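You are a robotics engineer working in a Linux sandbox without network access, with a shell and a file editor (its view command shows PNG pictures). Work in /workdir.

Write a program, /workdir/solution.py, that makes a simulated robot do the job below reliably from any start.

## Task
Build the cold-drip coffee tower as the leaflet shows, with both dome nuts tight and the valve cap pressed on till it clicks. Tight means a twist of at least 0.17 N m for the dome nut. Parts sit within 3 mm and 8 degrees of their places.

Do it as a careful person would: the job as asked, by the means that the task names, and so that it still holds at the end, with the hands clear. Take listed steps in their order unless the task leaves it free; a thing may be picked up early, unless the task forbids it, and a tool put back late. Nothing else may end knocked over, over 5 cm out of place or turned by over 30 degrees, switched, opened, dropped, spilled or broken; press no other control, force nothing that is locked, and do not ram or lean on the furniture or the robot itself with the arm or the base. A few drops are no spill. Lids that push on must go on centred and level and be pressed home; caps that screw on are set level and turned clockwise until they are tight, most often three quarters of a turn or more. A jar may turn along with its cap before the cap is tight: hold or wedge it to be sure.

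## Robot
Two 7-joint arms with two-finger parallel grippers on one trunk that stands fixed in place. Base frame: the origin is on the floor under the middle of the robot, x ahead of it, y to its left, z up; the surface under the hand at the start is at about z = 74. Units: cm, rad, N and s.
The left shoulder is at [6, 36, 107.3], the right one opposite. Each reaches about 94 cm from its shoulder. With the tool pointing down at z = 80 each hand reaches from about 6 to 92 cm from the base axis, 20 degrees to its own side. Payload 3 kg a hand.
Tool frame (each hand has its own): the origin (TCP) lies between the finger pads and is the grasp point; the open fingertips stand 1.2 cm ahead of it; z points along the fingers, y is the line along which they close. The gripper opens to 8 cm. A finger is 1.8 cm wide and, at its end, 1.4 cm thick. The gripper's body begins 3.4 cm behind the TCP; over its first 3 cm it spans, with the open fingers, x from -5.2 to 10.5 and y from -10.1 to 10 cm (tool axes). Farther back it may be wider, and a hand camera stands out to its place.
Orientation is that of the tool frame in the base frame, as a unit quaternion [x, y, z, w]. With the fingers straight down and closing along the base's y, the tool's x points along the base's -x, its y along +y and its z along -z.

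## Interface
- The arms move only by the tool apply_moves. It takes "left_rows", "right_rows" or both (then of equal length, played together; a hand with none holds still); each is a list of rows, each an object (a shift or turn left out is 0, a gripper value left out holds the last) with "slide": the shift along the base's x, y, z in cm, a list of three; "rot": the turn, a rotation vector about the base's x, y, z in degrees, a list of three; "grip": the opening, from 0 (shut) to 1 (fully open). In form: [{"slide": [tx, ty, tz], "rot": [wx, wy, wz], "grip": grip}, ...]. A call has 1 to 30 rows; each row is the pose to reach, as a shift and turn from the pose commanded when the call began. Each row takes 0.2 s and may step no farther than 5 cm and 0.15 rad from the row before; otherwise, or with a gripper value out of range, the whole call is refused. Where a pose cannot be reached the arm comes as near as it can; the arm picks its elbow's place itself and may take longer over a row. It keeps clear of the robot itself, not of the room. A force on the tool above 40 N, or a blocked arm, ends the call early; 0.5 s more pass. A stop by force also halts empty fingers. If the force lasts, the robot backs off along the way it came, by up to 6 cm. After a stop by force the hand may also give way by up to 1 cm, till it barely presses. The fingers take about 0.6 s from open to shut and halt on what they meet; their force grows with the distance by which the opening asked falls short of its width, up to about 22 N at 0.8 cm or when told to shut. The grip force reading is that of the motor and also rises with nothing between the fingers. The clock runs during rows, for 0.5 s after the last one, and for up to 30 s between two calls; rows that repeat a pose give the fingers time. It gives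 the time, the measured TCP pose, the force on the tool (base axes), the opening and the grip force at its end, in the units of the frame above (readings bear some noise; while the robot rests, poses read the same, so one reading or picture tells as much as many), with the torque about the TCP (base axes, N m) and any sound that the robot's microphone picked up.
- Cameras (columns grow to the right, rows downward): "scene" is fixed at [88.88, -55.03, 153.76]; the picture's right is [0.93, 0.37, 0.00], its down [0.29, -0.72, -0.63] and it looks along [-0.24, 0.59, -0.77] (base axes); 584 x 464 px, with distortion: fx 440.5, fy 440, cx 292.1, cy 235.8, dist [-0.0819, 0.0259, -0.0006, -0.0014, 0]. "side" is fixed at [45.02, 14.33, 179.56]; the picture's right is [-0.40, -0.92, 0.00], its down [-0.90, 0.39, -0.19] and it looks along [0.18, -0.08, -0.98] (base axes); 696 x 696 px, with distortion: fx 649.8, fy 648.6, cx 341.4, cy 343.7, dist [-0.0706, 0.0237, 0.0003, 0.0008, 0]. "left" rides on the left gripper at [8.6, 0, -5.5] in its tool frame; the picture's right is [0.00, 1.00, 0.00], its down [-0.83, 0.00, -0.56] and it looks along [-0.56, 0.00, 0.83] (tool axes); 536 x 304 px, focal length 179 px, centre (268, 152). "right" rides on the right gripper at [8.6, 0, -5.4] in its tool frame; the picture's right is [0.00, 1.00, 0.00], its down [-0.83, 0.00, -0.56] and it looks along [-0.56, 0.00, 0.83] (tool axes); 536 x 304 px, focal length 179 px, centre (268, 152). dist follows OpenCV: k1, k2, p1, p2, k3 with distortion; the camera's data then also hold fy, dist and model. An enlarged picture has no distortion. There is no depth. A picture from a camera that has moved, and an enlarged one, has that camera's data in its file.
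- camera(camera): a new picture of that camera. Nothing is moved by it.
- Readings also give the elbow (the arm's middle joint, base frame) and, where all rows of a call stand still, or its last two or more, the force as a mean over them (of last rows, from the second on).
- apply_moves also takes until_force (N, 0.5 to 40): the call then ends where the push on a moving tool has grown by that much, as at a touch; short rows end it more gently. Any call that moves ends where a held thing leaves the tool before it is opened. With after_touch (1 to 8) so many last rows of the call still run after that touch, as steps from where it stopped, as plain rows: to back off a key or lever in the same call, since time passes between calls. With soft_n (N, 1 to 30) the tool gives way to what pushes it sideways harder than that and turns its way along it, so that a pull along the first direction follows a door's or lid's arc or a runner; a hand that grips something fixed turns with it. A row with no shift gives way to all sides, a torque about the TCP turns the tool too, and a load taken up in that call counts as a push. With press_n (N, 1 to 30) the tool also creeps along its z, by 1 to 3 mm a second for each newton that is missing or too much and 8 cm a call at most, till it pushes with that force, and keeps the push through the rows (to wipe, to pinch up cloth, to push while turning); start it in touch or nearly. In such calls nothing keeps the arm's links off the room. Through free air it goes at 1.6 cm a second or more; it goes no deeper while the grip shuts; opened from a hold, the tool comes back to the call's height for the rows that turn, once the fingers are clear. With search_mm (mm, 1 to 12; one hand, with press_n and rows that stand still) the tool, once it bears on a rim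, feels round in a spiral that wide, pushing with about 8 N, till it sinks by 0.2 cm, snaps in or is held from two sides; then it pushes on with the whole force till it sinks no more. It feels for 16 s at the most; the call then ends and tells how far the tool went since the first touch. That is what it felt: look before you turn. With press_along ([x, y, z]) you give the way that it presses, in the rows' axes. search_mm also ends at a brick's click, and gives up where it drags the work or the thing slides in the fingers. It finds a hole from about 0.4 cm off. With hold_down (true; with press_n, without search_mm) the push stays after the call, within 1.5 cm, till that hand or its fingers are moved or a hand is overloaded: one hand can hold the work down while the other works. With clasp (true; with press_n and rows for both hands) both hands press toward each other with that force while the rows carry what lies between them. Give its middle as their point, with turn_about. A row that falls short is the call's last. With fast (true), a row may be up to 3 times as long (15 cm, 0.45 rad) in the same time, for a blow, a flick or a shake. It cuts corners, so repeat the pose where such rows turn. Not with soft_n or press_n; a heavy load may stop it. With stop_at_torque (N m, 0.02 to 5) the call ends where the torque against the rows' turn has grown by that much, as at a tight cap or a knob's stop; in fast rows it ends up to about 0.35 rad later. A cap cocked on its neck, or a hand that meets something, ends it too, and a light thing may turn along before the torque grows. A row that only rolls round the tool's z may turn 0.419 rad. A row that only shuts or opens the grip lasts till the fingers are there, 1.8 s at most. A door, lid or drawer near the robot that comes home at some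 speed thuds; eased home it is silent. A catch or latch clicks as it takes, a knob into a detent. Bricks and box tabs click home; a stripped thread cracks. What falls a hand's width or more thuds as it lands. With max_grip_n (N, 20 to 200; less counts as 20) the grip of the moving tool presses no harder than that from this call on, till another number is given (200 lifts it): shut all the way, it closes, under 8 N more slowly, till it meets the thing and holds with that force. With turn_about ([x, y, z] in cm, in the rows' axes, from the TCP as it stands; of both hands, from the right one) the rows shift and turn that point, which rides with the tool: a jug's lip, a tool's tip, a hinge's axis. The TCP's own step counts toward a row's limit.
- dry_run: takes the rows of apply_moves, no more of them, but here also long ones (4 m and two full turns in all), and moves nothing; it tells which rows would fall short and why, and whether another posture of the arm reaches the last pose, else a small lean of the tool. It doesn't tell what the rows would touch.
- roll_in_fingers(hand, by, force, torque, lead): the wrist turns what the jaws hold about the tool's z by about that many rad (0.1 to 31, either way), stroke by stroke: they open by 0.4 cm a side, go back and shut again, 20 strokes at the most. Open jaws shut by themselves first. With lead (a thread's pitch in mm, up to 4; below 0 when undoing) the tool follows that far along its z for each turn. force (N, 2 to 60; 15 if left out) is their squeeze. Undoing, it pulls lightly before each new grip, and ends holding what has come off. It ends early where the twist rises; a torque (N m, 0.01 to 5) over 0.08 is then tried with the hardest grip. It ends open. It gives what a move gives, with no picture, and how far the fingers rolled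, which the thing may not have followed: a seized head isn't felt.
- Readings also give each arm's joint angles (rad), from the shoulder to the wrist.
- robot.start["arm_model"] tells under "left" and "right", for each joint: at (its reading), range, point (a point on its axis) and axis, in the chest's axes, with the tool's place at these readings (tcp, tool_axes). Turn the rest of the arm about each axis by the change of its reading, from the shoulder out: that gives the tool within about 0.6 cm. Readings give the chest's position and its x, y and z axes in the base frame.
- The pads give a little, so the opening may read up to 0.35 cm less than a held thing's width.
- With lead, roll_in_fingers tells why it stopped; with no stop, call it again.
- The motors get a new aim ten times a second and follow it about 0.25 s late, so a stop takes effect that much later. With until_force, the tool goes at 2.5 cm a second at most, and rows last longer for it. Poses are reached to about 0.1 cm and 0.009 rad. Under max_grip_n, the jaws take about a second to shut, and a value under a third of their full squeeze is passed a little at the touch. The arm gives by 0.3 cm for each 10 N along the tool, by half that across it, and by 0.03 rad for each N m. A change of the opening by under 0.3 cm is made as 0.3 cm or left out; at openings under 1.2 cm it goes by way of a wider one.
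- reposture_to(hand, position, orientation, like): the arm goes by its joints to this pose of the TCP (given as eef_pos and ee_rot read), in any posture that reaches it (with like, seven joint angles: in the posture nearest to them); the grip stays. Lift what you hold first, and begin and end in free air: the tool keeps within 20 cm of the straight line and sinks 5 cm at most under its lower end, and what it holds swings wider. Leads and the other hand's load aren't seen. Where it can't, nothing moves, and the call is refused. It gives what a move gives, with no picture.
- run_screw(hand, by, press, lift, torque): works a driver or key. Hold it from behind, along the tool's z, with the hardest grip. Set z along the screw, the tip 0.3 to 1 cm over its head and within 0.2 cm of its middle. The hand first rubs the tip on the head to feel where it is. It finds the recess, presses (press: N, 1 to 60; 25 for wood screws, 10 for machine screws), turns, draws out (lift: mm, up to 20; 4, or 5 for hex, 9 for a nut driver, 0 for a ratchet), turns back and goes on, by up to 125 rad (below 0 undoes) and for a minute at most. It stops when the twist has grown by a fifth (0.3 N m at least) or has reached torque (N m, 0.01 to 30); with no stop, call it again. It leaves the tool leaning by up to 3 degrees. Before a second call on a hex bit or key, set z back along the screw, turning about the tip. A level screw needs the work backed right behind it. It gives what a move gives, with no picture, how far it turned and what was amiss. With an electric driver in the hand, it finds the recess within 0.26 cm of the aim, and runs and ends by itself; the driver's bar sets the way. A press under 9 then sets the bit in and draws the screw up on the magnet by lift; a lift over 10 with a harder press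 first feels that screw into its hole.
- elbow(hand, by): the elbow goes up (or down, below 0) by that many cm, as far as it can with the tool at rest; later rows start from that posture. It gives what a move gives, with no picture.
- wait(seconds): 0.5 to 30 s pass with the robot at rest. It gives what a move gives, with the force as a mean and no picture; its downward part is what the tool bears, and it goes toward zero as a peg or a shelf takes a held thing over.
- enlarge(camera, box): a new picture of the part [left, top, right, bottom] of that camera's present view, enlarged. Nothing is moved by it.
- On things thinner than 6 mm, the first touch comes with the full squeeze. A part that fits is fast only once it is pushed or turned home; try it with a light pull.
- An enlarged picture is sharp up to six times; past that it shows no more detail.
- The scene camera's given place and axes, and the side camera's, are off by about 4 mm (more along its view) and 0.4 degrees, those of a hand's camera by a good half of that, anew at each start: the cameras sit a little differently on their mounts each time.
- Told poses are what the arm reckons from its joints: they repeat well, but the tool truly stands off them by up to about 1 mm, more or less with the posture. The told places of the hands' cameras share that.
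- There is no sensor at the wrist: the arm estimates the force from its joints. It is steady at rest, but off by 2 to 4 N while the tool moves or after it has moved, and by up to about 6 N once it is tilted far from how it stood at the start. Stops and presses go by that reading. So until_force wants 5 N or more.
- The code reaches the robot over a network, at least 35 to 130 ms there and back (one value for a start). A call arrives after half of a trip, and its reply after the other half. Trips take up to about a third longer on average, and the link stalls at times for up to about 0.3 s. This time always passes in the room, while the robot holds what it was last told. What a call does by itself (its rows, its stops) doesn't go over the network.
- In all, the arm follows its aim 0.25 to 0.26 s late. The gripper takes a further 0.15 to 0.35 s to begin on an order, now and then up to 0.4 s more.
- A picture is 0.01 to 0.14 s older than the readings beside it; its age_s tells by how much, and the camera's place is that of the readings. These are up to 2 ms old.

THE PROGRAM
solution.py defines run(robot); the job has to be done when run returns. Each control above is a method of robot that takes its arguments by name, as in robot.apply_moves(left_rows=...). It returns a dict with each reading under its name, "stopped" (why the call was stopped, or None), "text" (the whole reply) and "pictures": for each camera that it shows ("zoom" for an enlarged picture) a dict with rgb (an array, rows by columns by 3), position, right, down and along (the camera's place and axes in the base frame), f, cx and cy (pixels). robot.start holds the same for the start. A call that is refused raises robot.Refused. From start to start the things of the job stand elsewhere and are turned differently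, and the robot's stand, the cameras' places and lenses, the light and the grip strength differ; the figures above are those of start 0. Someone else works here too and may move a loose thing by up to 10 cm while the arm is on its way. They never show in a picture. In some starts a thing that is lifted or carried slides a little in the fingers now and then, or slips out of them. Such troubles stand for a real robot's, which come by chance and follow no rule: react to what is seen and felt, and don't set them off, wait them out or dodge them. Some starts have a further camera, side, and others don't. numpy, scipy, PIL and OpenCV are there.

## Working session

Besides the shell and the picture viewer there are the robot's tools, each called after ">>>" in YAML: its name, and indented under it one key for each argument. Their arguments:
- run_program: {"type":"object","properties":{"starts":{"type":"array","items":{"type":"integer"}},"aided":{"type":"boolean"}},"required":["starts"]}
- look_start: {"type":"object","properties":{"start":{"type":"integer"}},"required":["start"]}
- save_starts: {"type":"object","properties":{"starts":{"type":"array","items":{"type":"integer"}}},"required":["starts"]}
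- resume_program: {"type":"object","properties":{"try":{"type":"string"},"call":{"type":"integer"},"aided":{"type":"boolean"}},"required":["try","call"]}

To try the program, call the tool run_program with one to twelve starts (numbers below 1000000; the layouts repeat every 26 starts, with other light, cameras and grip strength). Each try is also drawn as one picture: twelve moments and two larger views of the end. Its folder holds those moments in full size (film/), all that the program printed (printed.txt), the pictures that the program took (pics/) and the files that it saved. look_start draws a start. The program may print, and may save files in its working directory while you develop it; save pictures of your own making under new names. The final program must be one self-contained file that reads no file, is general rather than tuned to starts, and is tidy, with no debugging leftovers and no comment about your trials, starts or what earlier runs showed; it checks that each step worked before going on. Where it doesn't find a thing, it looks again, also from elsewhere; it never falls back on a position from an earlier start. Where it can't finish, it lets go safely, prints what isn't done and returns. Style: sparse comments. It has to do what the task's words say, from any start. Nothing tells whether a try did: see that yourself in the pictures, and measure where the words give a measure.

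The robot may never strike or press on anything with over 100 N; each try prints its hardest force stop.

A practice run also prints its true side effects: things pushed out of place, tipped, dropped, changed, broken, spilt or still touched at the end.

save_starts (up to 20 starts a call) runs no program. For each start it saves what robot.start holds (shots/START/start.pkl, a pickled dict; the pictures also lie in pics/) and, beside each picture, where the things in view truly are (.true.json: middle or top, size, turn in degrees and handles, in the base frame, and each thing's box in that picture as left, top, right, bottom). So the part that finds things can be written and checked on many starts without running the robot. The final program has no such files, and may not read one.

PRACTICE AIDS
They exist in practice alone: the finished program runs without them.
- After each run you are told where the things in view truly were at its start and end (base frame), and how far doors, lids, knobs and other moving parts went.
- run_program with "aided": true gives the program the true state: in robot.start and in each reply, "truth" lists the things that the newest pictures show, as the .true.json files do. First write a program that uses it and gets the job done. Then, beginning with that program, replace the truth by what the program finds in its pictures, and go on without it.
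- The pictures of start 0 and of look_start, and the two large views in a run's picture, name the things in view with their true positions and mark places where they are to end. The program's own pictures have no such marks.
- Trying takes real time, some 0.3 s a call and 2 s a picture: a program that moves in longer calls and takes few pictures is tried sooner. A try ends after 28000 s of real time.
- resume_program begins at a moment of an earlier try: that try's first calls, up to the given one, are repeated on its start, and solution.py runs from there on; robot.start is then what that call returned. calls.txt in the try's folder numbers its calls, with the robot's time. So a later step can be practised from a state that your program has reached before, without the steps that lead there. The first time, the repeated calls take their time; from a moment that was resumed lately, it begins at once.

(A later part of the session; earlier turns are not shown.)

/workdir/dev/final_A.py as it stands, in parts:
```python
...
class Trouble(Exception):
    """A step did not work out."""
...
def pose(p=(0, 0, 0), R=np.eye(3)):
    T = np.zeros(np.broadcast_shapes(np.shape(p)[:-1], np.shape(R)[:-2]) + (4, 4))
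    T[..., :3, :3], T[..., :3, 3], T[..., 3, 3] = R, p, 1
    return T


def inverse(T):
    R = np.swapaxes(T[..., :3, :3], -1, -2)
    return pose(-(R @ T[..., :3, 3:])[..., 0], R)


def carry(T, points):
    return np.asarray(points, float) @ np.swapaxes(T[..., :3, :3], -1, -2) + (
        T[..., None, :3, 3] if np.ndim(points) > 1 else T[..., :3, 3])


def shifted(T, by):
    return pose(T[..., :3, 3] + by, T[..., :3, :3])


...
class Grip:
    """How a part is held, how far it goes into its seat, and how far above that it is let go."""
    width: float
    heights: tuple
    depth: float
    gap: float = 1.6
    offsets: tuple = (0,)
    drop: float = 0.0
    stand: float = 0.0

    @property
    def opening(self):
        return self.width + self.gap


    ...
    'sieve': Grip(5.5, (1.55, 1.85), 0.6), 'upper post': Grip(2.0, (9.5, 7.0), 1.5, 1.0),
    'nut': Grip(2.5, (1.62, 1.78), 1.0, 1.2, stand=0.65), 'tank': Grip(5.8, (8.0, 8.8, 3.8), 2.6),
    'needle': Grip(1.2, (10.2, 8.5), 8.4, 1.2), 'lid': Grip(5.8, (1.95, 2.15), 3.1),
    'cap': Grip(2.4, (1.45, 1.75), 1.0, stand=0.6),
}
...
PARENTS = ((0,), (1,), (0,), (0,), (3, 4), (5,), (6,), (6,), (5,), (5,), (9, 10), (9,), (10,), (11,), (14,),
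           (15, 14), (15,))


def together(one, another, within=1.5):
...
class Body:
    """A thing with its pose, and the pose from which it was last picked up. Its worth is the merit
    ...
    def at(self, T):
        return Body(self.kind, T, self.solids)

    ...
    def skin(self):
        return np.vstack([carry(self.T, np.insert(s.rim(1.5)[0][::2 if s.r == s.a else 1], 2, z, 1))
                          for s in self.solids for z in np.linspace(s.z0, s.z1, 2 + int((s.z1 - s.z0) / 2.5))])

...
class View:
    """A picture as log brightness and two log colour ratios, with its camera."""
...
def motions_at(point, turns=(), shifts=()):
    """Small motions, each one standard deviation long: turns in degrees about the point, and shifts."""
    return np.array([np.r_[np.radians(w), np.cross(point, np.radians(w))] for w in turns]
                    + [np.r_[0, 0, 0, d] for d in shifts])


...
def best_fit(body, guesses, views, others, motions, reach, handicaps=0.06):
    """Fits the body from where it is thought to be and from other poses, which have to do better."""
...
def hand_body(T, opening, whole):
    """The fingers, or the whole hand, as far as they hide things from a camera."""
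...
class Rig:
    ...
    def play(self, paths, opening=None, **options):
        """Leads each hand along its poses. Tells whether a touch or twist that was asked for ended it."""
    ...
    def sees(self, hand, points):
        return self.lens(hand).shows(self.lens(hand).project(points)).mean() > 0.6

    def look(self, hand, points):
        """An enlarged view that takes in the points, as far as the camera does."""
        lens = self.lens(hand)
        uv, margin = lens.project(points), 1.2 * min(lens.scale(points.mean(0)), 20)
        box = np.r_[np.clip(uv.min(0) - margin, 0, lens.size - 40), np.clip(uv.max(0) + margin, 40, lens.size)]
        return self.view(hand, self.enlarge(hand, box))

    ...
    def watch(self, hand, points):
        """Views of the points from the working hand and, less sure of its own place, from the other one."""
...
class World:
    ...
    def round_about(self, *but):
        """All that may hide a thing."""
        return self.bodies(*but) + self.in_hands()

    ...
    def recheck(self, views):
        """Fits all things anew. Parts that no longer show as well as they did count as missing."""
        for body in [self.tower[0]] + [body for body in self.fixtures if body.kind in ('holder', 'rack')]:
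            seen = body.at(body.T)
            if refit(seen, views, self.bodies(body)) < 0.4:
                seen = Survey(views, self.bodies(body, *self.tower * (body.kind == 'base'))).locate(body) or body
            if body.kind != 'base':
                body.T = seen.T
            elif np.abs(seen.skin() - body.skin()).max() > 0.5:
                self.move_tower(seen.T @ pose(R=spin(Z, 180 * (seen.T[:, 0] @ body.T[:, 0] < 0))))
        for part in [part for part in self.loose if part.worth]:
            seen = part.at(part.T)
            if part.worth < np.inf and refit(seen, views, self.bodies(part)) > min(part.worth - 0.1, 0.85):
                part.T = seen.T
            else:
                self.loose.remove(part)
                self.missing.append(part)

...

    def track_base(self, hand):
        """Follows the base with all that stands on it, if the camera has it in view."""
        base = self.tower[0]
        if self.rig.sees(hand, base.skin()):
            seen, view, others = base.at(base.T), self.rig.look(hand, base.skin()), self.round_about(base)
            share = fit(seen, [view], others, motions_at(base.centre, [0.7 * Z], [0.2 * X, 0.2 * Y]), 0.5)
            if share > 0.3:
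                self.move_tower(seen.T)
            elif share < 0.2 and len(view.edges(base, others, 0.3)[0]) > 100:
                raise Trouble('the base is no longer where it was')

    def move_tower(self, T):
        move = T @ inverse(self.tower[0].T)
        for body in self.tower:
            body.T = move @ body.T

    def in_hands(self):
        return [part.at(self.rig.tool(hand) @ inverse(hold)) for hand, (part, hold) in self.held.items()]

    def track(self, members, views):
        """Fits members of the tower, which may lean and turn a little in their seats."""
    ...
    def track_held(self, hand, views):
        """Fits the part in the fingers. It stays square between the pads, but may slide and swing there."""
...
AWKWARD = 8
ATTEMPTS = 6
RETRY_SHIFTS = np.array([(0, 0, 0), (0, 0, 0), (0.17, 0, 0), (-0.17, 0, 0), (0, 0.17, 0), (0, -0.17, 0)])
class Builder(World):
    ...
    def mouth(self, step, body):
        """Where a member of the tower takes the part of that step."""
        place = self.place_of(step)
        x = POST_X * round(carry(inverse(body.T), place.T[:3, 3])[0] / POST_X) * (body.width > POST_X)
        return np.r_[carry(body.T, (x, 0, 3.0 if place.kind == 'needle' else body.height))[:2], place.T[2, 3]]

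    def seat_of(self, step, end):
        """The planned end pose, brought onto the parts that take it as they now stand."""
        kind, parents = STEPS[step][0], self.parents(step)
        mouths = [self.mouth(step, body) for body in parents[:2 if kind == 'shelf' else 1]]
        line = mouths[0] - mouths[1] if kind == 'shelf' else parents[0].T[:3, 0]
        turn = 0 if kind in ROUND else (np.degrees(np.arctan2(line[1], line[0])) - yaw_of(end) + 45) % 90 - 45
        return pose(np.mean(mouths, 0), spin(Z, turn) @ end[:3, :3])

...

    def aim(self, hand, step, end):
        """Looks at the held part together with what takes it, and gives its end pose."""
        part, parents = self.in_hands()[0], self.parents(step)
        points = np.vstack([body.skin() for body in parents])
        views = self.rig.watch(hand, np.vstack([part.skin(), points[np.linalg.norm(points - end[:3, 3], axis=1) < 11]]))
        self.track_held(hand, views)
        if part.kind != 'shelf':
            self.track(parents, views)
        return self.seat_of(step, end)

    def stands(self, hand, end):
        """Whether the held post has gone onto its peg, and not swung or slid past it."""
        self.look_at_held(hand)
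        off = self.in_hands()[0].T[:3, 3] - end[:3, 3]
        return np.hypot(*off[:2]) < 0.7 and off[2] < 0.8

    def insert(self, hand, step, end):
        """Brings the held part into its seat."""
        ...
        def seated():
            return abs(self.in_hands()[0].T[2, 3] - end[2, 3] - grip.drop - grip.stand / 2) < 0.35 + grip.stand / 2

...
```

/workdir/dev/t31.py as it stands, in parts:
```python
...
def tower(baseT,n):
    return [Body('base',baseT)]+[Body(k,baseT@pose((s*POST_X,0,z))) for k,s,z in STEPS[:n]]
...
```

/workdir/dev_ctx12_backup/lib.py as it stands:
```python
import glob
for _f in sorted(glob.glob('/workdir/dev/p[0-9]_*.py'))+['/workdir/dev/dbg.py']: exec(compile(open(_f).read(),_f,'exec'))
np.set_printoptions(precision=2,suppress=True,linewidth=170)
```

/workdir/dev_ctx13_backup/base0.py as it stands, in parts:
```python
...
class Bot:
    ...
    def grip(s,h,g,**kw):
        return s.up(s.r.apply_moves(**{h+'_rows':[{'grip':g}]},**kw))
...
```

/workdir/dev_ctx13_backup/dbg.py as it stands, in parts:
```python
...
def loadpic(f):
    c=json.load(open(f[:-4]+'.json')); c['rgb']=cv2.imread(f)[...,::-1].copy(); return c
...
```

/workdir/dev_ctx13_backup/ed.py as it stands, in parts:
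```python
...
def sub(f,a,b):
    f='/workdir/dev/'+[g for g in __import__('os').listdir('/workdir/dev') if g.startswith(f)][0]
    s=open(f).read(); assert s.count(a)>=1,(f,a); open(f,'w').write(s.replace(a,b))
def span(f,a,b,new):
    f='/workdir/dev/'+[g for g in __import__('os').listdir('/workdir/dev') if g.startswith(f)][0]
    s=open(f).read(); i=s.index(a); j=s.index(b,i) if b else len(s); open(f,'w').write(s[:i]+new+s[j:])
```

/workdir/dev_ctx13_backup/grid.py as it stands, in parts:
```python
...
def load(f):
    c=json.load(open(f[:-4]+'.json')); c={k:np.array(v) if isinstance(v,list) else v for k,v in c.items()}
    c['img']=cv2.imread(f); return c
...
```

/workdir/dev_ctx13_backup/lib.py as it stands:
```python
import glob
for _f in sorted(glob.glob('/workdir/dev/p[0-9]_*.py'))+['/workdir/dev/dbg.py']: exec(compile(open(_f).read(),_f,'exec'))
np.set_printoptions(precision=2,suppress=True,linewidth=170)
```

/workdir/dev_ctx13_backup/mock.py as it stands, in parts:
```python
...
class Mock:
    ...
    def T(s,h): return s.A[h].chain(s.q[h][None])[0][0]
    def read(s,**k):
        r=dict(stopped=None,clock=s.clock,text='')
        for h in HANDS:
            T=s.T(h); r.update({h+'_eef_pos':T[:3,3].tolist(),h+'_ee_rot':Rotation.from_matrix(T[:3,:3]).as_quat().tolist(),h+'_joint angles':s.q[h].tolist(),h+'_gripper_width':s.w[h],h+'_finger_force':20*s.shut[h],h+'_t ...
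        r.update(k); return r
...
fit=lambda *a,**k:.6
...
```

View /workdir/v/sheet.png

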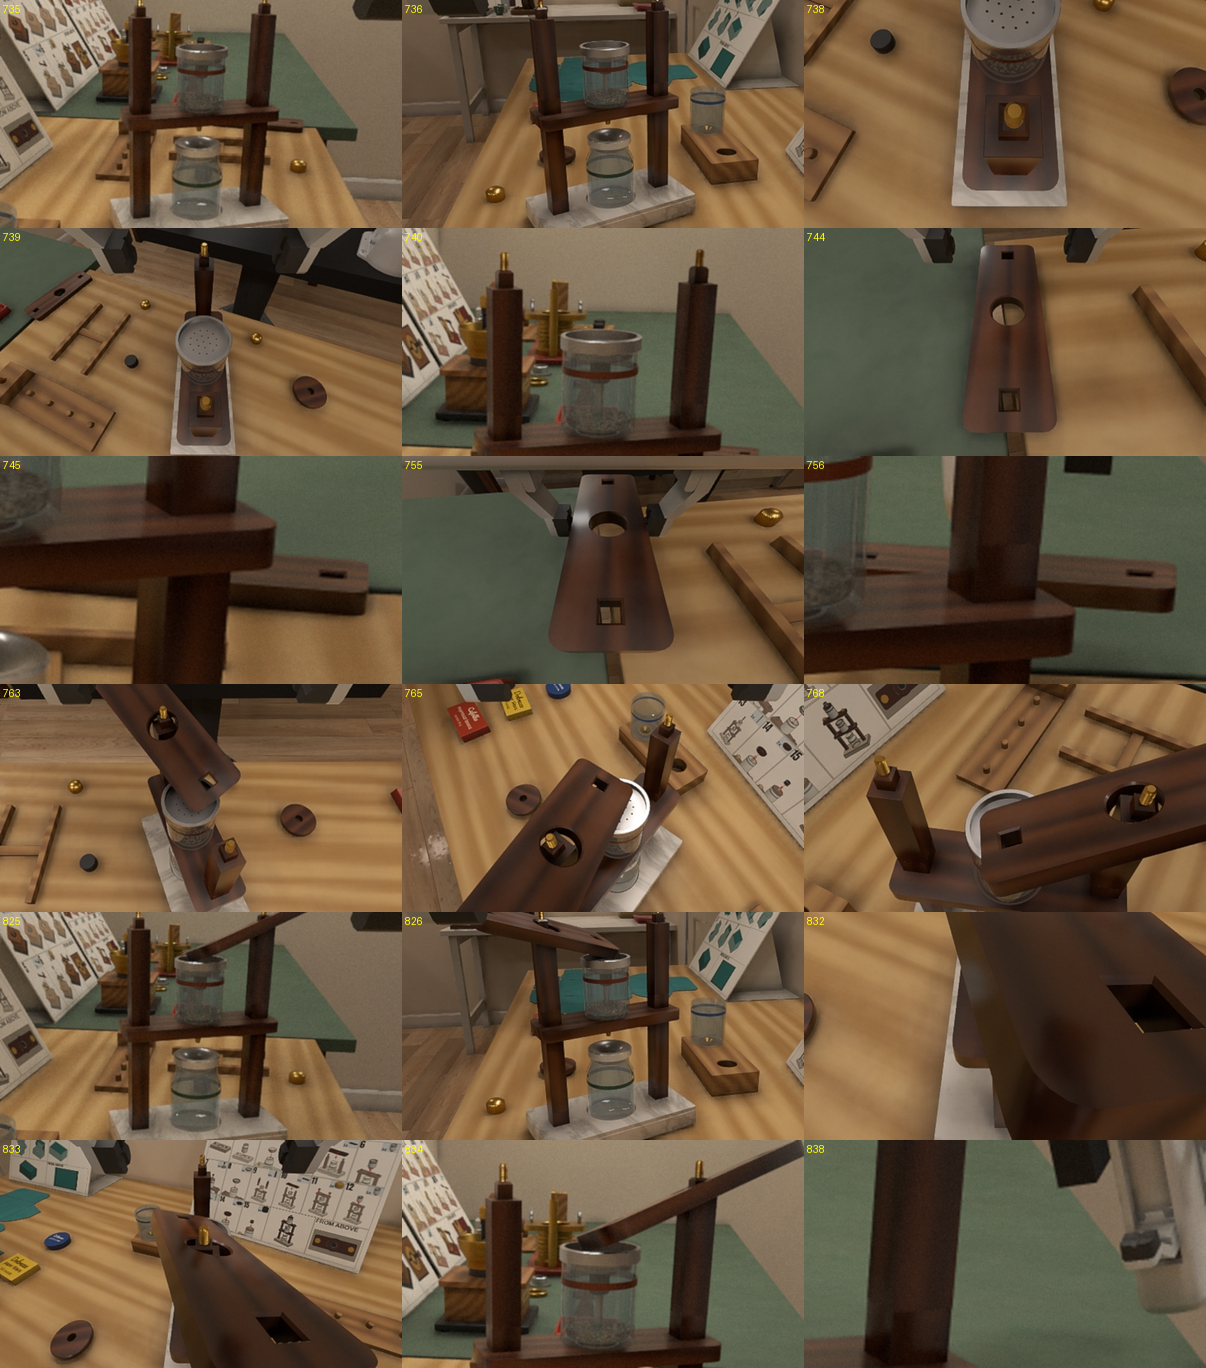

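```bash
cd /workdir && cat > dev/cl.py <<'E'
import re,glob,sys
run,t0,t1=sys.argv[1],float(sys.argv[2]),float(sys.argv[3])
L=[l.split() for l in open(f'/workdir/runs/{run}/calls.txt')]
fs=sorted(glob.glob(f'/workdir/runs/{run}/pics/*.png'),key=lambda f:int(re.findall(r'/(\d+)_',f)[-1]))
ns=[int(re.findall(r'/(\d+)_',f)[-1]) for f in fs]
P=[l for l in L if l[0].isdigit() and l[3] in('camera','enlarge')]
off=len(ns)-len(P); pic={l[0]:n for l,n in zip(P,ns[off:])}
out=[];prev=None;skip=0
for l in L:
    if not l[0].isdigit(): continue
    n,t,name=int(l[0]),float(l[1]),l[3]
    if not t0<t<t1: continue
    if name=='camera': skip=4; name='C'
    elif name=='enlarge' and skip: skip-=1; continue
    if name==prev and name!='enlarge': out[-1][2]+=1
    else: out.append([n,t,1,name,pic.get(l[0])])
    prev=name
print(' '.join(f"p{p}" if name=='enlarge' else 'C' if name=='C' else f"{t:.0f}:{name[0]}{c}" for n,t,c,name,p in out)[:3500])
E
python3 dev/cl.py 038_start22 560 1150; cat dev/t8.py | head -70; cat dev/dbg.py | head -50
```

```text
564:a1 p489 p490 565:a9 p500 578:a19 C 610:a1 C 613:a1 C 617:a1 C 622:a2 625:r1 627:a1 628:r1 p570 p571 638:a1 p573 p574 639:a9 p585 p586 653:a2 p589 p590 658:a10 p601 p602 674:a1 p604 674:a146 p758 p759 972:a1 p761 p762 978:a2 p765 p766 982:a7 p775 p776 992:a4 p781 p782 1004:a6 p789 p790 1017:a1 p792 1018:a54
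exec(open('/workdir/dev/mock.py').read())
for s in [int(a) for a in sys.argv[1:] if a.isdigit()]:
    ROUTES.clear(); D=load_data(s); K=world_of(s); cf='/workdir/v/clutter%d.npy'%s
    if not os.path.exists(cf): np.save(cf,clutter_map(views_of(s)[0],K))
    C=np.load(cf); M=Mock(D); B=M.b=Builder(M); t=time.time()
    def find(views,B=B,K=K):
        B.tower=[K[0]]; B.loose=[b for b in K if b.kind in GRIPS]; B.fixtures=[b for b in K[1:] if b.kind not in GRIPS]; B.missing=[]
    B.find=find; B.recheck=lambda v:0; _cm=clutter_map; clutter_map=lambda *a:C
    try: B.build()
    except Stop as e: M.notes.append(str(e))
    except Exception: M.notes.append(traceback.format_exc()[-400:])
    clutter_map=_cm
    print(s,'tower',len(B.tower)-1,'sim %.0f real %.0f'%(M.clock,time.time()-t),' | '.join(n for n in M.notes if n!='R')[-900:],flush=True)
import glob,pickle,json,sys,os,time
sys.path.insert(0,'/workdir/dev')
from mont import mont
def load_data(s):
    f=[g for g in glob.glob(f'/workdir/runs/*_start{s}/data.pkl') if int(os.path.basename(os.path.dirname(g))[:3]) in (8,16,17)][0]
    return pickle.load(open(f,'rb'))
NAMES={'tower base':'base','coffee flask':'flask','flask funnel':'funnel','tower shelf':'shelf','brew glass':'glass','filter disc':'filter','drip sieve':'sieve','dome nut':'nut','water tank':'tank','valve needle':'needle','tank lid':'lid'}
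def truth(s):
    o={}
    for f in sorted(glob.glob(f'/workdir/shots/{s}/pics/*.true.json')):
        d=json.load(open(f))['things']
        for t in d: o[(t['name'],tuple(t['centre']))]=t
    return list(o.values())
def true_body(t):
    b=Body(NAMES.get(t['name'],t['name'])); b.T=pose(np.array(t['centre'])-Z*b.height/2,spin(Z,t['yaw'])); b.tilt=t['tilt']; return b
def loadpic(f):
    c=json.load(open(f[:-4]+'.json')); c['rgb']=cv2.imread(f)[...,::-1].copy(); return c
def rgb_of(view):
    g,r,b=np.moveaxis(view.image/LEVELS,2,0); return np.clip(np.exp(np.dstack([g+b/2,g,g+r/2]))-16,0,255).astype(np.uint8)
def overlay(view,bodies,others=(),k=2,img=None,step=0.25,crop=None):
    im=rgb_of(view) if img is None else img
    im=cv2.resize((255*(im/255.)**.75).astype(np.uint8),None,fx=k,fy=k,interpolation=cv2.INTER_CUBIC)
    al=[]
    for b in bodies:
        P,uv,n,tone,o=view.edges(b,[x for x in list(others)+list(bodies) if x is not b],step); al.append(uv)
        for p,oo in zip((uv+.5)*k-.5,o): cv2.circle(im,(int(p[0]*16),int(p[1]*16)),14,(0,255,0) if oo else (255,255,0),-1,cv2.LINE_AA,4)
    if crop is not None and len(np.vstack(al)):
        a=np.vstack(al); lo=np.maximum((a.min(0)-crop)*k,0).astype(int); hi=((a.max(0)+crop)*k).astype(int); im=im[lo[1]:hi[1],lo[0]:hi[0]]
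    return np.ascontiguousarray(im)
def fitsize(im,w,h):
    s=min(w/im.shape[1],h/im.shape[0]); return cv2.resize(im,None,fx=s,fy=s,interpolation=cv2.INTER_AREA if s<1 else cv2.INTER_CUBIC)
def cal_of(s,D=None,verbose=False,use=range(6)):
    D=D or load_data(s); M={}
    tb=[true_body(t) for t in D['start']['truth'] if t['name']=='tower base'][0]
    for h in HANDS:
        vs=[View(p) for p in D['log'] if p['hand']==h and p['tag'] in ['cal%d'%k for k in use]]
        vs+=survey_views(D,{h:np.eye(4) for h in HANDS})[HANDS.index(h)::2]
        b=tb.at(shifted(tb.T,[.3,-.2,0])); M[h],q=calibrate(b,vs,[])
        if verbose:
            res=[]
            for v in vs:
                v.T=v.told@M[h]; c=b.at(b.T.copy()); fit(c,[v],[],motions_at(c.centre,[Z],[X*.3,Y*.3]),.1); res.append(np.linalg.norm(c.centre-b.centre))
            print(s,h[0],'err',b.centre-tb.centre,round(yaw_of(b.T)-yaw_of(tb.T),1),'q %.2f'%q,M[h][:3,3],np.degrees(rotvec(M[h][:3,:3])),np.array(res))
    return M
def survey_views(D,M):
    out=[]
    for k in range(3):
        for h in HANDS:
            wide=[p for p in D['log'] if p['hand']==h and p['tag']=='wide%d'%k][0]
            tiles=[p for p in D['log'] if p['hand']==h and p['tag']=='survey%d'%k]
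```

```bash
cd /workdir && python3 dev/cl.py 038_start22 1010 1300 | cut -c1-700; grep -l "nut is not in the fingers" runs/0[23]*/printed.txt; for f in $(grep -l "nut is not in the fingers" runs/02[4-9]*/printed.txt runs/03[0-7]*/printed.txt); do echo $f; grep -B4 -m2 "TROUBLE.*nut is not in the fingers" $f | cut -c1-190; done | head -50; grep -h "stroke" runs/037*/printed.txt runs/027*/printed.txt | sed -E 's/.* w ([0-9.]+) .*/\1/' | sort | uniq -c | tr '\n' ' '
```

```text
1015:a2 p789 p790 1017:a1 p792 1018:a114 p911 p912 1278:a1 p914 p915 1282:a4 p921 p922 1289:a9 p932 p933
runs/022_start34/printed.txt
runs/024_start55/printed.txt
runs/031_start86/printed.txt
runs/032_start2/printed.txt
runs/034_start110/printed.txt
runs/038_start22/printed.txt
runs/039_start214/printed.txt
runs/024_start55/printed.txt
[1751 2095s] awkward [('nut', inf)]
[1751 2095s]   pick nut [ 49.34 -20.21  75.21] tilt 89 left cost 9.2 lean 15/53 hold [-0.77  0.    1.35] to [55.66 14.   74.42]
[1758 2116s]     refit nut v2 merit 0.64 share 0.34 moved [-0.1  -0.12  0.  ] ERR [-0.06 -0.23 -0.09] tilt 90.0/0
[1762 2121s]     feel 10 met False left [-0.02 -0.03 -0.11] F [0.0, 2.1, 0.9]
[1766 2129s] TROUBLE ('the nut is not in the fingers',) run>build>carry_on>stage>pick>grasp
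--
[1824 2168s] STEP 12 nut real 2206
[1824 2168s]   pick nut [ 49.45 -20.    75.33] tilt 21 left cost 6.8 lean 21/0 hold [0.   0.   1.78] to [ 56.84  -9.85 100.12]
[1831 2190s]     refit nut v2 merit 1.02 share 0.42 moved [-0.27  0.28 -0.11] ERR [-0.12  0.18 -0.07] tilt 20.4/0
[1835 2195s]     feel 10 met False left [-0.01 -0.06  0.31] F [0.5, -0.2, 4.7]
[1839 2202s] TROUBLE ('the nut is not in the fingers',) build>carry_on>do_step>screw_on>pick>grasp
runs/031_start86/printed.txt
[886 1296s]     round moved [-0.39  0.49 -0.93] F [0.2, 0.6, -0.3]
[886 1296s]     free turn -1 40
[886 1296s]     free turn 1 120
[888 1299s]   JAWS tot 0 False z 101.92 F [-1.2, 0.0, 10.0] Tz -0.06 w 2.38 [-102.0, -102.0, 168.0, -11.0]
[891 1309s] TROUBLE ('the nut is not in the fingers',) run>build>carry_on>do_step>screw_on>tighten
runs/032_start2/printed.txt
[81 116s]     search nut  [(1.24, [53.3, -13.0, 74.9], 0), (0.6, [58.8, 41.2, 74.9], 0)]
[81 116s]   pick nut [ 40.97 -38.38  74.86] tilt 0 right cost 2.3 lean 0/0 hold [0.   0.   1.62] to [ 40.97 -38.38  73.96]
[84 149s]     refit nut v2 merit 1.44 share 0.74 moved [0.05 0.02 0.  ] 
[86 153s]     feel 10 met False left [-0.01 -0.05 -0.06] F [0.6, -0.9, -0.6]
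[90 156s] TROUBLE ('the nut is not in the fingers',) run>_flips>_upset>pick>grasp>close_on
runs/034_start110/printed.txt
[918 1509s]     track upper post v2 share 0.68 moved [-0.18  0.14 -0.  ] turn [-0.24 -0.7  -0.  ] ERR [-0.12  0.06 -0.08] tilt 0.3/0 yaw 0.7
[922 1514s]     feel 10 met False left [-0.01  0.04 -0.03] F [0.3, -4.1, 0.1]
[926 1521s]     refit nut v1 merit 0.52 share 0.36 moved [-0.07 -0.19  0.  ] 
[930 1526s]     feel 10 met False left [-0.04 -0.01 -0.01] F [-1.9, -0.4, 1.6]
[934 1530s] TROUBLE ('the nut is not in the fingers',) build>carry_on>do_step>screw_on>grasp>close_on
      2 2.35       7 2.36      21 2.37     224 2.38      88 2.39     103 2.40     108 2.41      88 2.42      46 2.43     109 2.44      84 2.45       1 2.46       8 2.47 
```

```bash
cd /workdir && cat dev/p6_plan.py | head -230; cat dev/ed.py; cat dev/mock.py | head -70
```

```text
# ---------------------------------------------------------------- planning

BACK_OFF, LIFT = 6.0, 4.5
# How the fingers may be pitched on a part: the usual ways, more of them, and all the rest.
PITCHES = ((0, 10, 20), range(30, 121, 15), (15, 25, 35, 40, 50, 55, 67, 82, 112, 127, 135, 142, 150, 165, 180))


def backed(T, by):
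    return T @ pose(-by * Z)


def retreat(part):
    """How far the open fingers go back to be clear of a part."""
    return BACK_OFF if part.height > 2 else 3.3


def densely(start, poses, step, turn=0.13, eased=False):
    """Poses in small steps along straight legs."""
    path = []
    for T in poses:
        shift, rotation = difference(start, T)
        count = int((1.5 if eased else 1) * max(np.linalg.norm(shift) / step, np.linalg.norm(rotation) / turn)) + 1
        share = np.arange(1, count + 1) / count
        path += list(between(start, T, share ** 2 * (3 - 2 * share) if eased else share))
        start = T


def good_holds(kind):
    """Tool poses on a part, each with its cost and its tier."""
    grip, long = GRIPS[kind], Body(kind).height > 5
    for tier, pitches in enumerate(PITCHES):
        for (rank, height), offset, pitch in product(enumerate(grip.heights), grip.offsets, pitches):
            backs = (0, 0.45, 0.8) + (1.0,) * ('post' in kind) if pitch >= 30 and long else (0,)
            for back, way in product(backs, (1, -1) if pitch % 180 else (1,)):
                T = backed(pose((offset, 0, height), spin(Y, way * pitch) @ DOWN), back)
                for turn in (0, 5, 10) if tier == 2 and kind in ROUND else (0,):
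                    yield pose(R=spin(Z, turn)) @ T, 0.4 * rank + back + abs(offset) / 3, tier


def makeshift_holds(kind):
    """Holds that only serve to right a part: aslant on a shelf, or wherever the pads get a purchase."""
    grip, body = GRIPS[kind], Body(kind)
    if kind == 'shelf':
        for offset, (skew, height), way, pitch in product(grip.offsets, ((12, 1.3), (22, 0.8)), (1, -1), (0, 20, -20)):
            yield pose((offset, 0, height), spin(X, way * skew) @ spin(Y, pitch) @ DOWN), 2 + abs(offset) / 3, 3
    else:
        rim = min(body.solids, key=lambda solid: abs(2 * solid.a - grip.width))
        line = np.outer(np.arange(rim.z0, rim.z1, 0.05), Z)
        heights = np.arange(rim.z0 - 0.7, rim.z1 + 0.3, 0.3 if body.height < 5 else 0.9)
        for height, pitch, back in product(heights, range(-165, 181, 15), (0, 0.4, 0.8)):
            T = backed(pose(height * Z, spin(Y, pitch) @ DOWN), back)
            gripped = 0.05 * np.sum(np.abs(carry(inverse(T), line)).max(1) < 0.9)
            if abs(pitch) >= 30 and gripped > 0.42:
                yield backed(T, 0.4 * ('post' in kind)), 0.6 / gripped + back + abs(height - body.height / 2) / 8, 3
        if body.height < 2:
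            yield pose((body.height - 1.33) * Z), 1.0, 3


@cache
def holds_of(kind):
    """Tool poses in a part's frame, by way of holding it and by turn round it; and each way's cost and tier."""
    body, palm = Body(kind, np.eye(4)), np.array([ball for ball in hand_balls(GRIPS[kind].width) if ball[2] < -4])
    turns = pose(R=spin(Z, np.arange(0, 360, 15 if kind in ROUND else 180 if kind == 'shelf' else 90)))
    ways = [(turns @ T, cost, tier) for T, cost, tier in [*good_holds(kind), *makeshift_holds(kind)]
            if np.min(body.distance(carry(T, palm[:, :3])) - palm[:, 3]) > 0.3]
    return tuple(map(np.array, zip(*ways)))


class Site:
    """A part where it lies or is to go, with what each hold on it costs there."""

    def __init__(self, arms, part, scene, rise=LIFT, back=BACK_OFF):
        self.arms, self.part, self.scene, self.room = arms, part, scene, (rise, back)
        self.rated = {hand: np.full((2,) + holds_of(part.kind)[0].shape[:2], np.nan) for hand in HANDS}

    def rate(self, hand, ways, scene):
        holds, grip = holds_of(self.part.kind)[0][ways], GRIPS[self.part.kind]
        cost, q = self.arms[hand].rate((self.part.T @ holds).reshape(-1, 4, 4), scene, grip.opening, *self.room)
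        return np.reshape([cost, q[:, 6]], (2,) + holds.shape[:2])

    def ratings(self, hand, ways):
        """The costs, and the wrist's roll, for these ways of holding and all turns."""
        idle, new = self.arms[other(hand)], ways[np.isnan(self.rated[hand][0, ways, 0])]
        for some in np.array_split(new, len(new) // 100 + 1) if len(new) else ():
            scene = Scene(self.scene.bodies, idle.all_balls(idle.home_joints, 8.0), self.scene.clutter)
            self.rated[hand][:, some] = self.rate(hand, some, scene)
        return self.rated[hand][:, ways]


def side_holds(arm, post, scene):
    """The best ways to take a post from the side: cost, the tool's pose on the post, and joints."""
    holds = np.array([pose(height * Z, spin(Z, turn) @ spin(Y, pitch) @ DOWN) for height, turn, pitch
                      in product((3.5, 5), range(0, 360, 90), (90, -90, 75, -75, 60, -60))])
    costs, q = arm.rate(post.T @ holds, scene, 3.2, 0.5, BACK_OFF, sight=False)
    costs = (costs - 5) / 3 + np.maximum(np.abs(q - arm.home_joints)[:, :6].max(1) - 1.2, 0)
    return [(costs[k], holds[k], q[k]) for k in np.argsort(costs)[:6] if np.isfinite(costs[k])]


class NutSite(Site):
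    """A nut's seat, where one hand turns in strokes while the other steadies a post: if it can, the nut's own."""

    def __init__(self, posts, *site):
        super().__init__(*site)
        self.posts, self.steady = posts, {}

    def rate(self, hand, ways, scene):
        helper, best = self.arms[other(hand)], np.full_like(self.rated[hand][:, ways], np.inf)
        for post, extra in zip(self.posts, (1, 5)):
            for effort, hold, q in side_holds(helper, post, self.scene) if best[0].min() > extra + 1 else ():
                cost, roll = super().rate(hand, ways, Scene(scene.bodies, helper.all_balls(q, 3.2)))
                linked = np.isfinite(cost) & np.isfinite(np.roll(cost, 1, 1)) & (np.abs(roll - np.roll(roll, 1, 1)) < 1)
                back, forth = (np.cumprod([np.roll(linked, way * n + min(way, 0), 1) for n in range(24)], 0).sum(0)
                               for way in (1, -1))
                cost += extra + effort + 14 / np.maximum(back + forth, 1) - np.minimum(back, forth).clip(0, 2) / 2
                cost[back + forth < 3] = np.inf
                for k in np.flatnonzero(cost.min(1) < best[0].min(1)):
                    best[:, k], self.steady[hand, ways[k]] = (cost[k], roll[k]), (post, hold)
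        return np.array([best[0], np.nan_to_num(best[1], posinf=0)])


class MidAir(Site):
    """A part that one hand holds out for the other to take."""

    def __init__(self, arms, part, scene, giver, hold):
        super().__init__(arms, part, scene, 0.0)
        self.giver, self.hold = giver, hold
        self.balls = arms[giver].all_balls(arms[giver].posture((part.T @ hold)[None])[0], GRIPS[part.kind].width)

    def rate(self, hand, ways, scene):
        cost, roll = super().rate(hand, ways, Scene(scene.bodies, self.balls))
        return np.array([cost / 3 + (np.inf if hand == self.giver else 0), roll])


def meeting(arms, part, scene, giver, hold):
    """Where a hand best holds out a part, with its top toward the other hand."""
    poses = np.array([pose(place, spin(X, 90 * arms[giver].side) @ spin(Z, roll))
                      for place in product((52, 62), (0, 14, -14), (90, 100, 112, 124)) for roll in range(0, 360, 45)])
    costs, q = arms[giver].rate(poses @ hold, scene, GRIPS[part.kind].width, 0.0, BACK_OFF, 2.0, sight=False)
    costs += poses[:, 2, 3] / 30 + np.abs(q - arms[giver].home_joints).max(1) / 2
    usual = np.flatnonzero(holds_of(part.kind)[2] == 0)
    sites = (MidAir(arms, part.at(poses[k]), scene, giver, hold) for k in np.argsort(costs) if np.isfinite(costs[k]))
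    return next((site for site in sites if site.ratings(other(giver), usual)[0].min() < 3.5), None)


@dataclass
class Transfer:
    """A way to carry a part: the tool's pose on the part, and the part's pose at the end."""
    cost: float
    hand: str
    number: int
    hold: np.ndarray
    end: np.ndarray


def transfers(source, goal, enough=(6, 9, 0)):
    """The ways to bring a part from one site to another, best first. Holds are tried tier by tier,
    till the cost is low enough."""
    (holds, own, tiers), found = holds_of(source.part.kind), []
    for tier, good in enumerate(enough):
        for hand in HANDS:
            ways = np.flatnonzero(tiers == tier)
            ways = ways[np.isfinite(source.ratings(hand, ways)[0]).any(1)]
            (pick, roll), (place, last_roll) = source.ratings(hand, ways), goal.ratings(hand, ways)
            roll = np.abs(roll[:, :, None] - last_roll[:, None])
            if goal.part.height > 8 or goal.part.kind in ('lid', 'cap'):
                # With the jaws closing toward the resting hand, the two cameras look from different sides.
                place += 1.5 * (1 - np.abs((goal.part.T @ holds[ways])[..., 1, 1]))
            cost = own[ways, None, None] + pick[:, :, None] + place[:, None] + roll / 6 + (roll > 2.7)
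            for k in np.argsort(cost.min((1, 2)))[:4]:
                i, j = np.unravel_index(cost[k].argmin(), cost[k].shape)
                first, last = holds[ways[k], [i, j]]
                found.append(Transfer(cost[k, i, j], hand, ways[k], first, goal.part.T @ last @ inverse(first)))
        found = sorted((way for way in found if np.isfinite(way.cost)), key=lambda way: way.cost)
        if price(found) < good:
            break
    return found


def pickups(source):
    """The few best ways for each hand just to lift a part, best first."""
    (holds, own, _), found = holds_of(source.part.kind), []
    for hand in HANDS:
        cost = source.ratings(hand, np.arange(len(holds)))[0] + own[:, None]
        found += [Transfer(cost[k].min(), hand, k, holds[k, cost[k].argmin()], source.part.T)
                  for k in np.argsort(cost.min(1))[:3]]
    return sorted((way for way in found if np.isfinite(way.cost)), key=lambda way: way.cost)


def price(ways):
    return ways[0].cost if ways else np.inf


def vantages(arm, point, distance, scene, count):
    """Tool poses from which the camera looks at a point from different sides."""
    R = np.array([spin(Z, yaw) @ spin(Y, pitch) @ DOWN for pitch in (0, 15, -15, -30) for yaw in range(0, 360, 15)])
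    T = pose(point - R @ (CAMERA_AT + distance * CAMERA_AXIS), R)
    cost, q = arm.rate(T, scene, 8.0, 0.0, 0.0, least=2.0)
    rolls = q[cost < 4, 6]
    if not len(rolls):
        return []
    wanted = np.linspace(*np.quantile(rolls, (0.1, 0.9)), count)
    return [T[np.argmin(cost + 3 * np.abs(q[:, 6] - roll))] for roll in wanted]
import re
def sub(f,a,b):
    f='/workdir/dev/'+[g for g in __import__('os').listdir('/workdir/dev') if g.startswith(f)][0]
    s=open(f).read(); assert s.count(a)>=1,(f,a); open(f,'w').write(s.replace(a,b))
def span(f,a,b,new):
    f='/workdir/dev/'+[g for g in __import__('os').listdir('/workdir/dev') if g.startswith(f)][0]
    s=open(f).read(); i=s.index(a); j=s.index(b,i) if b else len(s); open(f,'w').write(s[:i]+new+s[j:])
"""kinematic mock: whole executive without vision"""
exec(open('/workdir/dev/lib.py').read())
import traceback
VERB='-v' in sys.argv
class Mock:
    class Refused(Exception): pass
    def __init__(s,D):
        s.start=dict(D['start']); s.A={h:Arm(s.start,h) for h in HANDS}; s.q={h:np.array(s.start[h+'_joint angles']) for h in HANDS}; s.w={h:8. for h in HANDS}; s.clock=0; s.b=None; s.notes=[]; s.turned=0; s.shut=dict(left=0,right=0)
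        s.start.update(s.read())
    def T(s,h): return s.A[h].chain(s.q[h][None])[0][0]
    def read(s,**k):
        r=dict(stopped=None,clock=s.clock,text='')
        for h in HANDS:
            T=s.T(h); r.update({h+'_eef_pos':T[:3,3].tolist(),h+'_ee_rot':Rotation.from_matrix(T[:3,:3]).as_quat().tolist(),h+'_joint angles':s.q[h].tolist(),h+'_gripper_width':s.w[h],h+'_finger_force':20*s.shut[h],h+'_torque':[0,0,(.3 if h==s.turner else -.3) if s.turned>2100 and s.w[s.turner]<3 else 0] if s.turned else [0,0,0]})
        r.update(k); return r
    def camera(s,camera):
        T=s.T(camera); R=T[:3,:3]
        return dict(pictures={camera:dict(rgb=np.zeros((304,536,3)),position=carry(T,CAMERA_AT),right=R@Y,down=R@np.cross(CAMERA_AXIS,Y),along=R@CAMERA_AXIS,f=179.3,cx=268.,cy=152.)})
    def enlarge(s,camera,box): return dict(pictures=dict(zoom=dict(s.camera(camera)['pictures'][camera],rgb=np.zeros((4,4,3)))))
    def wait(s,seconds): s.clock+=seconds; return s.read()
    def reposture_to(s,hand,position,orientation,like): s.q[hand]=np.array(like); s.clock+=3; s.notes.append('R'); return s.read()
    def apply_moves(s,left_rows=None,right_rows=None,**o):
        for h,rows in(('left',left_rows),('right',right_rows)):
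            if not rows: continue
            assert len(rows)<=30
            T0=last=s.T(h)
            for i,r in enumerate(rows):
                T=pose(T0[:3,3]+r.get('slide',0),Rotation.from_rotvec(r.get('rot',[0,0,0]),degrees=True).as_matrix()@T0[:3,:3]); d,w=difference(last,T); last=T
                assert np.linalg.norm(d)<=5 and np.linalg.norm(w)<=.15,(d,w)
                s.q[h]=s.A[h].follow(T[None],s.q[h][None],4)[0]
                if 'grip' in r:
                    s.w[h]=r['grip']*8; s.shut[h]=r['grip']==0
                    if r['grip']==0: s.w[h]=s.expect(h)
                if 'stop_at_torque' in o:
                    s.turned+=np.degrees(np.linalg.norm(w)); s.turner=h
                    if s.turned>2340: return s.read(stopped='asked')
            e=np.linalg.norm(difference(s.T(h),T)[0])
            if e>.2: s.notes.append('short %.1f'%e)
            s.clock+=(.2*len(rows)+.6)/(2 if left_rows and right_rows else 1)
        return s.read(heard='snap')
    def expect(s,h):
        p=s.T(h)[:3,3]
        if s.turned and h==s.turner and p[2]>100: return 2.45
        b=min(s.b.loose+s.b.tower,key=lambda b:b.distance(p)); return GRIPS[b.kind].width-.05
fit=lambda *a,**k:.6
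refit=lambda *a,**k:.9
truer_pose=lambda *a:None
Rig.panorama=lambda self,hand:View(self.enlarge(hand,[0,0,1,1]))
Rig.look=lambda self,hand,p:View(self.enlarge(hand,[0,0,1,1]))
calibrate=lambda b,v,o:(np.eye(4),.6)
_feel=Rig.feel
def feel(self,hand,T,force,step=.3):
    k=sys._getframe(1).f_code.co_name
    return k=='insert' and force==8 and (_feel(self,hand,shifted(T,(self.robot.b.held[hand][0].kind!='filter')*.8*Z),force,step) or True) or _feel(self,hand,shifted(T,{'insert':0 if self.robot.b.held[hand][0].kind=='filter' else 0,'put_down':T[2,3]*0+sys._getframe(1).f_locals.get('deepest',0)}[k]*Z) if k in('insert','put_down') else T,force,step) or k=='put_down'
Rig.feel=feel
def th(self,hand,views): self.held[hand][0].T=self.in_hands()[0].T
World.track_held=th
_pick=Builder.pick
def pick(self,part,way):
    self.rig.robot.turned=0
    if VERB or way.cost>7 or np.linalg.norm(way.end[:2,3]-self.tower[0].T[:2,3])>8 or part.kind=='nut': self.rig.robot.notes.append('%s %s%s'%(part.kind,describe(way,part),' STAGE' if np.linalg.norm(way.end[:2,3]-self.tower[0].T[:2,3])>8 else ''))
    _pick(self,part,way)
Builder.pick=pick
_ft=Builder.free_turn
def ft(self,*a):
    r=_ft(self,*a); self.rig.robot.notes.append('t%d'%r); return r
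Builder.free_turn=ft
LAST=['']
def init(self,*a): LAST[0]=a[0]+' '+'>'.join(f.name for f in traceback.extract_stack()[-6:-1])
Trouble.__init__=init
```

```bash
cd /workdir && export OMP_NUM_THREADS=1 OPENBLAS_NUM_THREADS=1 && python3 - <<'E'
exec(open('/workdir/dev/ed.py').read())
span('p8',"    def track_base(self, hand):","    def move_tower",'''    def track_base(self, hand):
        """Follows the base with all that stands on it, in the directions in which the camera sees its edges."""
        base = self.tower[0]
        if self.rig.sees(hand, base.skin()):
            # The recess is left out, as the flask's foot looks just like it.
            slab = Body('base', base.T, (replace(base.solids[0], holes=()),) + base.solids[1:])
            view, others = self.rig.look(hand, base.skin()), self.round_about(base)
            edges = np.abs(carry(inverse(base.T), view.edges(slab, others, 0.3)[0]))
            shown = np.sum(edges[:, :2] > (slab.solids[0].a - 0.1, slab.solids[0].b - 0.1), 0) > 15
            motions = motions_at(base.centre, [0.7 * Z * shown.all()], 0.2 * base.T[:3, :2].T[shown])
            share = fit(slab, [view], others, motions, 0.5)
            if share > 0.3:
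                self.move_tower(slab.T)
            elif share < 0.2 and len(edges) > 80:
                raise Trouble('the base is no longer where it was')

''')
sub('p8',"elif np.abs(seen.skin() - body.skin()).max() > 0.5:","elif np.abs(seen.skin() - body.skin()).max() > 0.35:")
span('p9',"    def aim(self, hand, step, end):","    def stands(",'''    def track_stud(self, step, views):
        """Fits a post by its stud and by the top shelf, which shows better and whose hole leaves it little play."""
        post, shelf = self.parents(step)[0], self.tower[TOP_SHELF]
        seen, motions = shelf.at(shelf.T), motions_at(shelf.centre, [1.5 * Z], [0.4 * X, 0.4 * Y])
        guesses = [shifted(shelf.T, way * axis) for axis in shelf.T[:3, :2].T for way in (0.6, -0.6)]
        if best_fit(seen, guesses, views, self.round_about(shelf), motions, 0.4, 0.03) > 0.3:
            shelf.T = seen.T
            post.T = shifted(post.T, self.mouth(step, shelf) - self.mouth(step, post))
        centred = post.at(post.T)
        self.track([post], views)
        if np.linalg.norm(self.mouth(step, post) - self.mouth(step, centred)) > 0.22:
            post.T = centred.T

    def aim(self, hand, step, end):
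        """Looks at the held part together with what takes it, and gives its end pose."""
        part, parents = self.in_hands()[0], self.parents(step)
        points = np.vstack([body.skin() for body in parents])
        views = self.rig.watch(hand, np.vstack([part.skin(), points[np.linalg.norm(points - end[:3, 3], axis=1) < 11]]))
        self.track_held(hand, views)
        if part.kind == 'nut':
            self.track_stud(step, views)
        elif part.kind != 'shelf':
            self.track(parents, views)
        return self.seat_of(step, end)

''')
sub('p2',"           (15, 14), (15,))\n","           (15, 14), (15,))\nTOP_SHELF = 11\n")
sub('p2','''    """How a part is held, how far it goes into its seat, and how far above that it is let go."""''','''    """How a part is held, how far it goes into its seat, how far above that it is let go,
    and between which heights over that it stops when it has found the seat."""''')
sub('p2',"    stand: float = 0.0\n","    stops: tuple = (-0.35, 0.35)\n")
sub('p2',"stand=0.65)","stops=(0.3, 0.92))"); sub('p2',"stand=0.6)","stops=(-0.35, 0.95))")
sub('p9',"return abs(self.in_hands()[0].T[2, 3] - end[2, 3] - grip.drop - grip.stand / 2) < 0.35 + grip.stand / 2","return grip.stops[0] < self.in_hands()[0].T[2, 3] - end[2, 3] - grip.drop < grip.stops[1]")
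sub('p9',"ATTEMPTS = 6","ATTEMPTS = 8")
E
grep -n "stand\b" dev/p[0-9]_*.py dev/hooks.py dev/mock.py | head; sed -n '120,175p' dev/hooks.py | cut -c1-260
cat > dev/t33.py <<'E'
# replay nut aims from aided logs, with a wrong belief of the tower
exec(open('/workdir/dev/lib.py').read())
rng=np.random.default_rng(0); R=[]
for run in sys.argv[1:]:
  for d in sorted(glob.glob(f'/workdir/runs/{run}_start*/log.pkl')):
    L=pickle.load(open(d,'rb')); dn=os.path.dirname(d)
    files=sorted(glob.glob(dn+'/pics/*.png'),key=lambda f:int(os.path.basename(f).split('_')[0]))
    P=[l.split()[0] for l in open(dn+'/calls.txt') if l.split()[0].isdigit() and l.split()[3] in('camera','enlarge')]
    pic=dict(zip(map(int,P),files[len(files)-len(P):]))
    for f in L['fits']:
        kinds=[k for k,_ in f['others']]
        if f['kind']!='upper post' or f['by']!='track' or kinds[-1]!='nut' or np.linalg.norm(f['others'][-1][1][:3,3]-carry(f['after'],12*Z))>4: continue
        views=[View(loadpic(pic[no]),m,[hand_body(*a) for a in sc]) for no,m,sc,h in f['views']]
        if len(views)>1: views[1].slack=motions_at(views[1].eye,shifts=[.15*X,.15*Y,.03*Z])
        tr=[t for t in f['truth'] if t['name']=='upper post']
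        if not tr: continue
        true=min((np.array(t['centre'][:2]) for t in tr),key=lambda c:np.linalg.norm(c-f['after'][:2,3]))
        if np.linalg.norm(true-f['after'][:2,3])>2: continue
        out=[]
        for off in (0,.7):
            a=rng.uniform(0,7); sh=off*np.array([np.cos(a),np.sin(a),0])
            B=Builder.__new__(Builder); B.held={}; B.fixtures=[]
            O=[Body(k,shifted(T,sh)) for k,T in f['others']]; post=Body('upper post',shifted(f['before'],sh))
            step=11 if (post.T[:3,3]-O[0].T[:3,3])@O[0].T[:3,0]>0 else 12
            O.insert(9 if step==11 else 10,post); O[-1].T=f['others'][-1][1]; B.tower=O[:step+1]; B.loose=O[step+1:]
            T0=post.T; B.track([post],views); old=B.mouth(step,post)[:2]; post.T=T0
            B.track_stud(step,views); out+=[old,B.mouth(step,post)[:2]]
        e=[np.linalg.norm(o-true) for o in out]; R.append(e+[np.linalg.norm(out[0]-out[1]),np.linalg.norm(out[1]-out[3])])
        if max(e[1],e[3])>.3 or R[-1][-1]>.12: print(dn[-12:],f['no'],len(views),np.array(R[-1]))
R=np.array(R); print(len(R),'old new old(off) new(off) | old-new, new-new(off)'); print(np.median(R,0),np.quantile(R,.9,0),R.max(0))
E
timeout 500 python3 dev/t33.py 037 027 2>&1 | tail -30
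```

```text
dev/p9_build.py:32:        """The planned end pose, brought onto the parts that take it as they now stand."""
@_wrap(Trouble, '__init__')
def _(old, self, *a):
    old(self, *a); _log('TROUBLE', a, '>'.join(f.name for f in _tb.extract_stack()[-14:] if f.name not in ('_', '<lambda>')))
@_wrap(Builder, 'carry_on')
def _(old, self, n):
    _L['troubles'] = _L.get('troubles', -1) + 1
    if _L['troubles'] > _MAX_TROUBLES: raise _Stop('too many troubles')
    try: return old(self, n)
    except Trouble: raise
    except Exception: _log('BUG', _tb.format_exc()[-900:]); raise
@_wrap(Builder, '__init__')
def _(old, self, robot):
    if _STATE:
        import base64, zlib
        S = _pk.loads(zlib.decompress(base64.b64decode(_STATE))); _L['calls'] = S['call']
        for k, v in S['start'].items(): robot.start.setdefault(k, v)
        robot.start.update(robot.wait(seconds=.5)); _L['calls'] += 1
    _L['start'] = robot.start; old(self, robot); _L['b'] = self
    if _STATE:
        self.tower, self.loose, self.fixtures = ([Body(k, np.array(T)) for k, T in S[n]] for n in ('tower', 'loose', 'fixtures'))
        self.missing, self.rig.mounts, self.area = [Body(k) for k in S['missing']], {h: np.array(m) for h, m in S['mounts'].items()}, np.float32(S['area'])
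        self.clutter = np.frombuffer(S['clutter'][0], np.uint8).reshape(S['clutter'][1]).astype(np.float32) / 20
        real = self.survey; self.survey = lambda *a, **k: setattr(self, 'survey', real)
@_wrap(None, 'run')
def _(old, robot):
    try: old(robot)
    except BaseException: print(_tb.format_exc()[-1500:])
    finally:
        _pk.dump(dict(fits=_L['fits'], states=_L['states'], towers=_L.get('towers', [])), open('log.pkl', 'wb'))
        print(' ' * 3000)
        _log('END tower', len(_L['b'].tower) - 1, 'real %.0f' % (_tm.time() - _L['t0']))
@_wrap(Builder, 'stands')
def _(old, *a):
    r = old(*a)
    if not r: _log('    NOT STANDING')
    return r
@_wrap(Builder, 'lean')
def _(old, self):
    n = len(_L['fits']); r = old(self); F = _L['fits'][n:]
    _log('  lean', 'LEANS' if r is not None else 'no', _L['shares'], _err([b for b in self.tower if b.kind == 'shelf'][-1], type('V', (), dict(truth=F[0]['truth'])))); del _L['fits'][n:]; return r
@_wrap(Survey, 'lodged')
def _(old, self, place):
    _L['quiet'] += 1; b = old(self, place); _L['quiet'] -= 1
    _L.setdefault('towers', []).append(dict(no=_L['calls'], views=[(v.no, v.mount, [s.args for s in v.screens], v.hand) for v in self.views], others=[(o.kind, o.T) for o in self.known], kind=place.kind, place=place.T, after=b.T, worth=b.worth, empty=_L.get('em
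    _log('  LODGED', place.kind, 'EMPTY' if _L.get('empty') else '', 'worth %.2f' % b.worth, b.T[:3, 3] - place.T[:3, 3], 'tilt %d' % angle(b.T[:3, 2], Z), len(self.views), _err(b, self.views[0]) if self.views else '')
    if _L.get('empty'): b.worth = 0
    return b
@_wrap(None, 'truer_pose')
def _(old, *a):
    _L['quiet'] += 1
    try: return old(*a)
    finally: _L['quiet'] -= 1
/027_start52 486 1 [0.06 0.2  0.46 0.19 0.18 0.13]
/027_start52 488 2 [0.17 0.2  0.75 0.5  0.03 0.38]
/027_start52 661 2 [0.14 0.27 0.57 0.76 0.16 0.57]
/027_start86 578 2 [0.13 0.12 0.78 0.27 0.01 0.27]
/027_start86 581 2 [0.23 0.22 0.63 0.36 0.02 0.38]
74 old new old(off) new(off) | old-new, new-new(off)
[0.12 0.13 0.67 0.14 0.02 0.  ] [0.2  0.22 0.83 0.22 0.16 0.06] [0.29 0.27 1.22 0.76 0.27 0.57]
```

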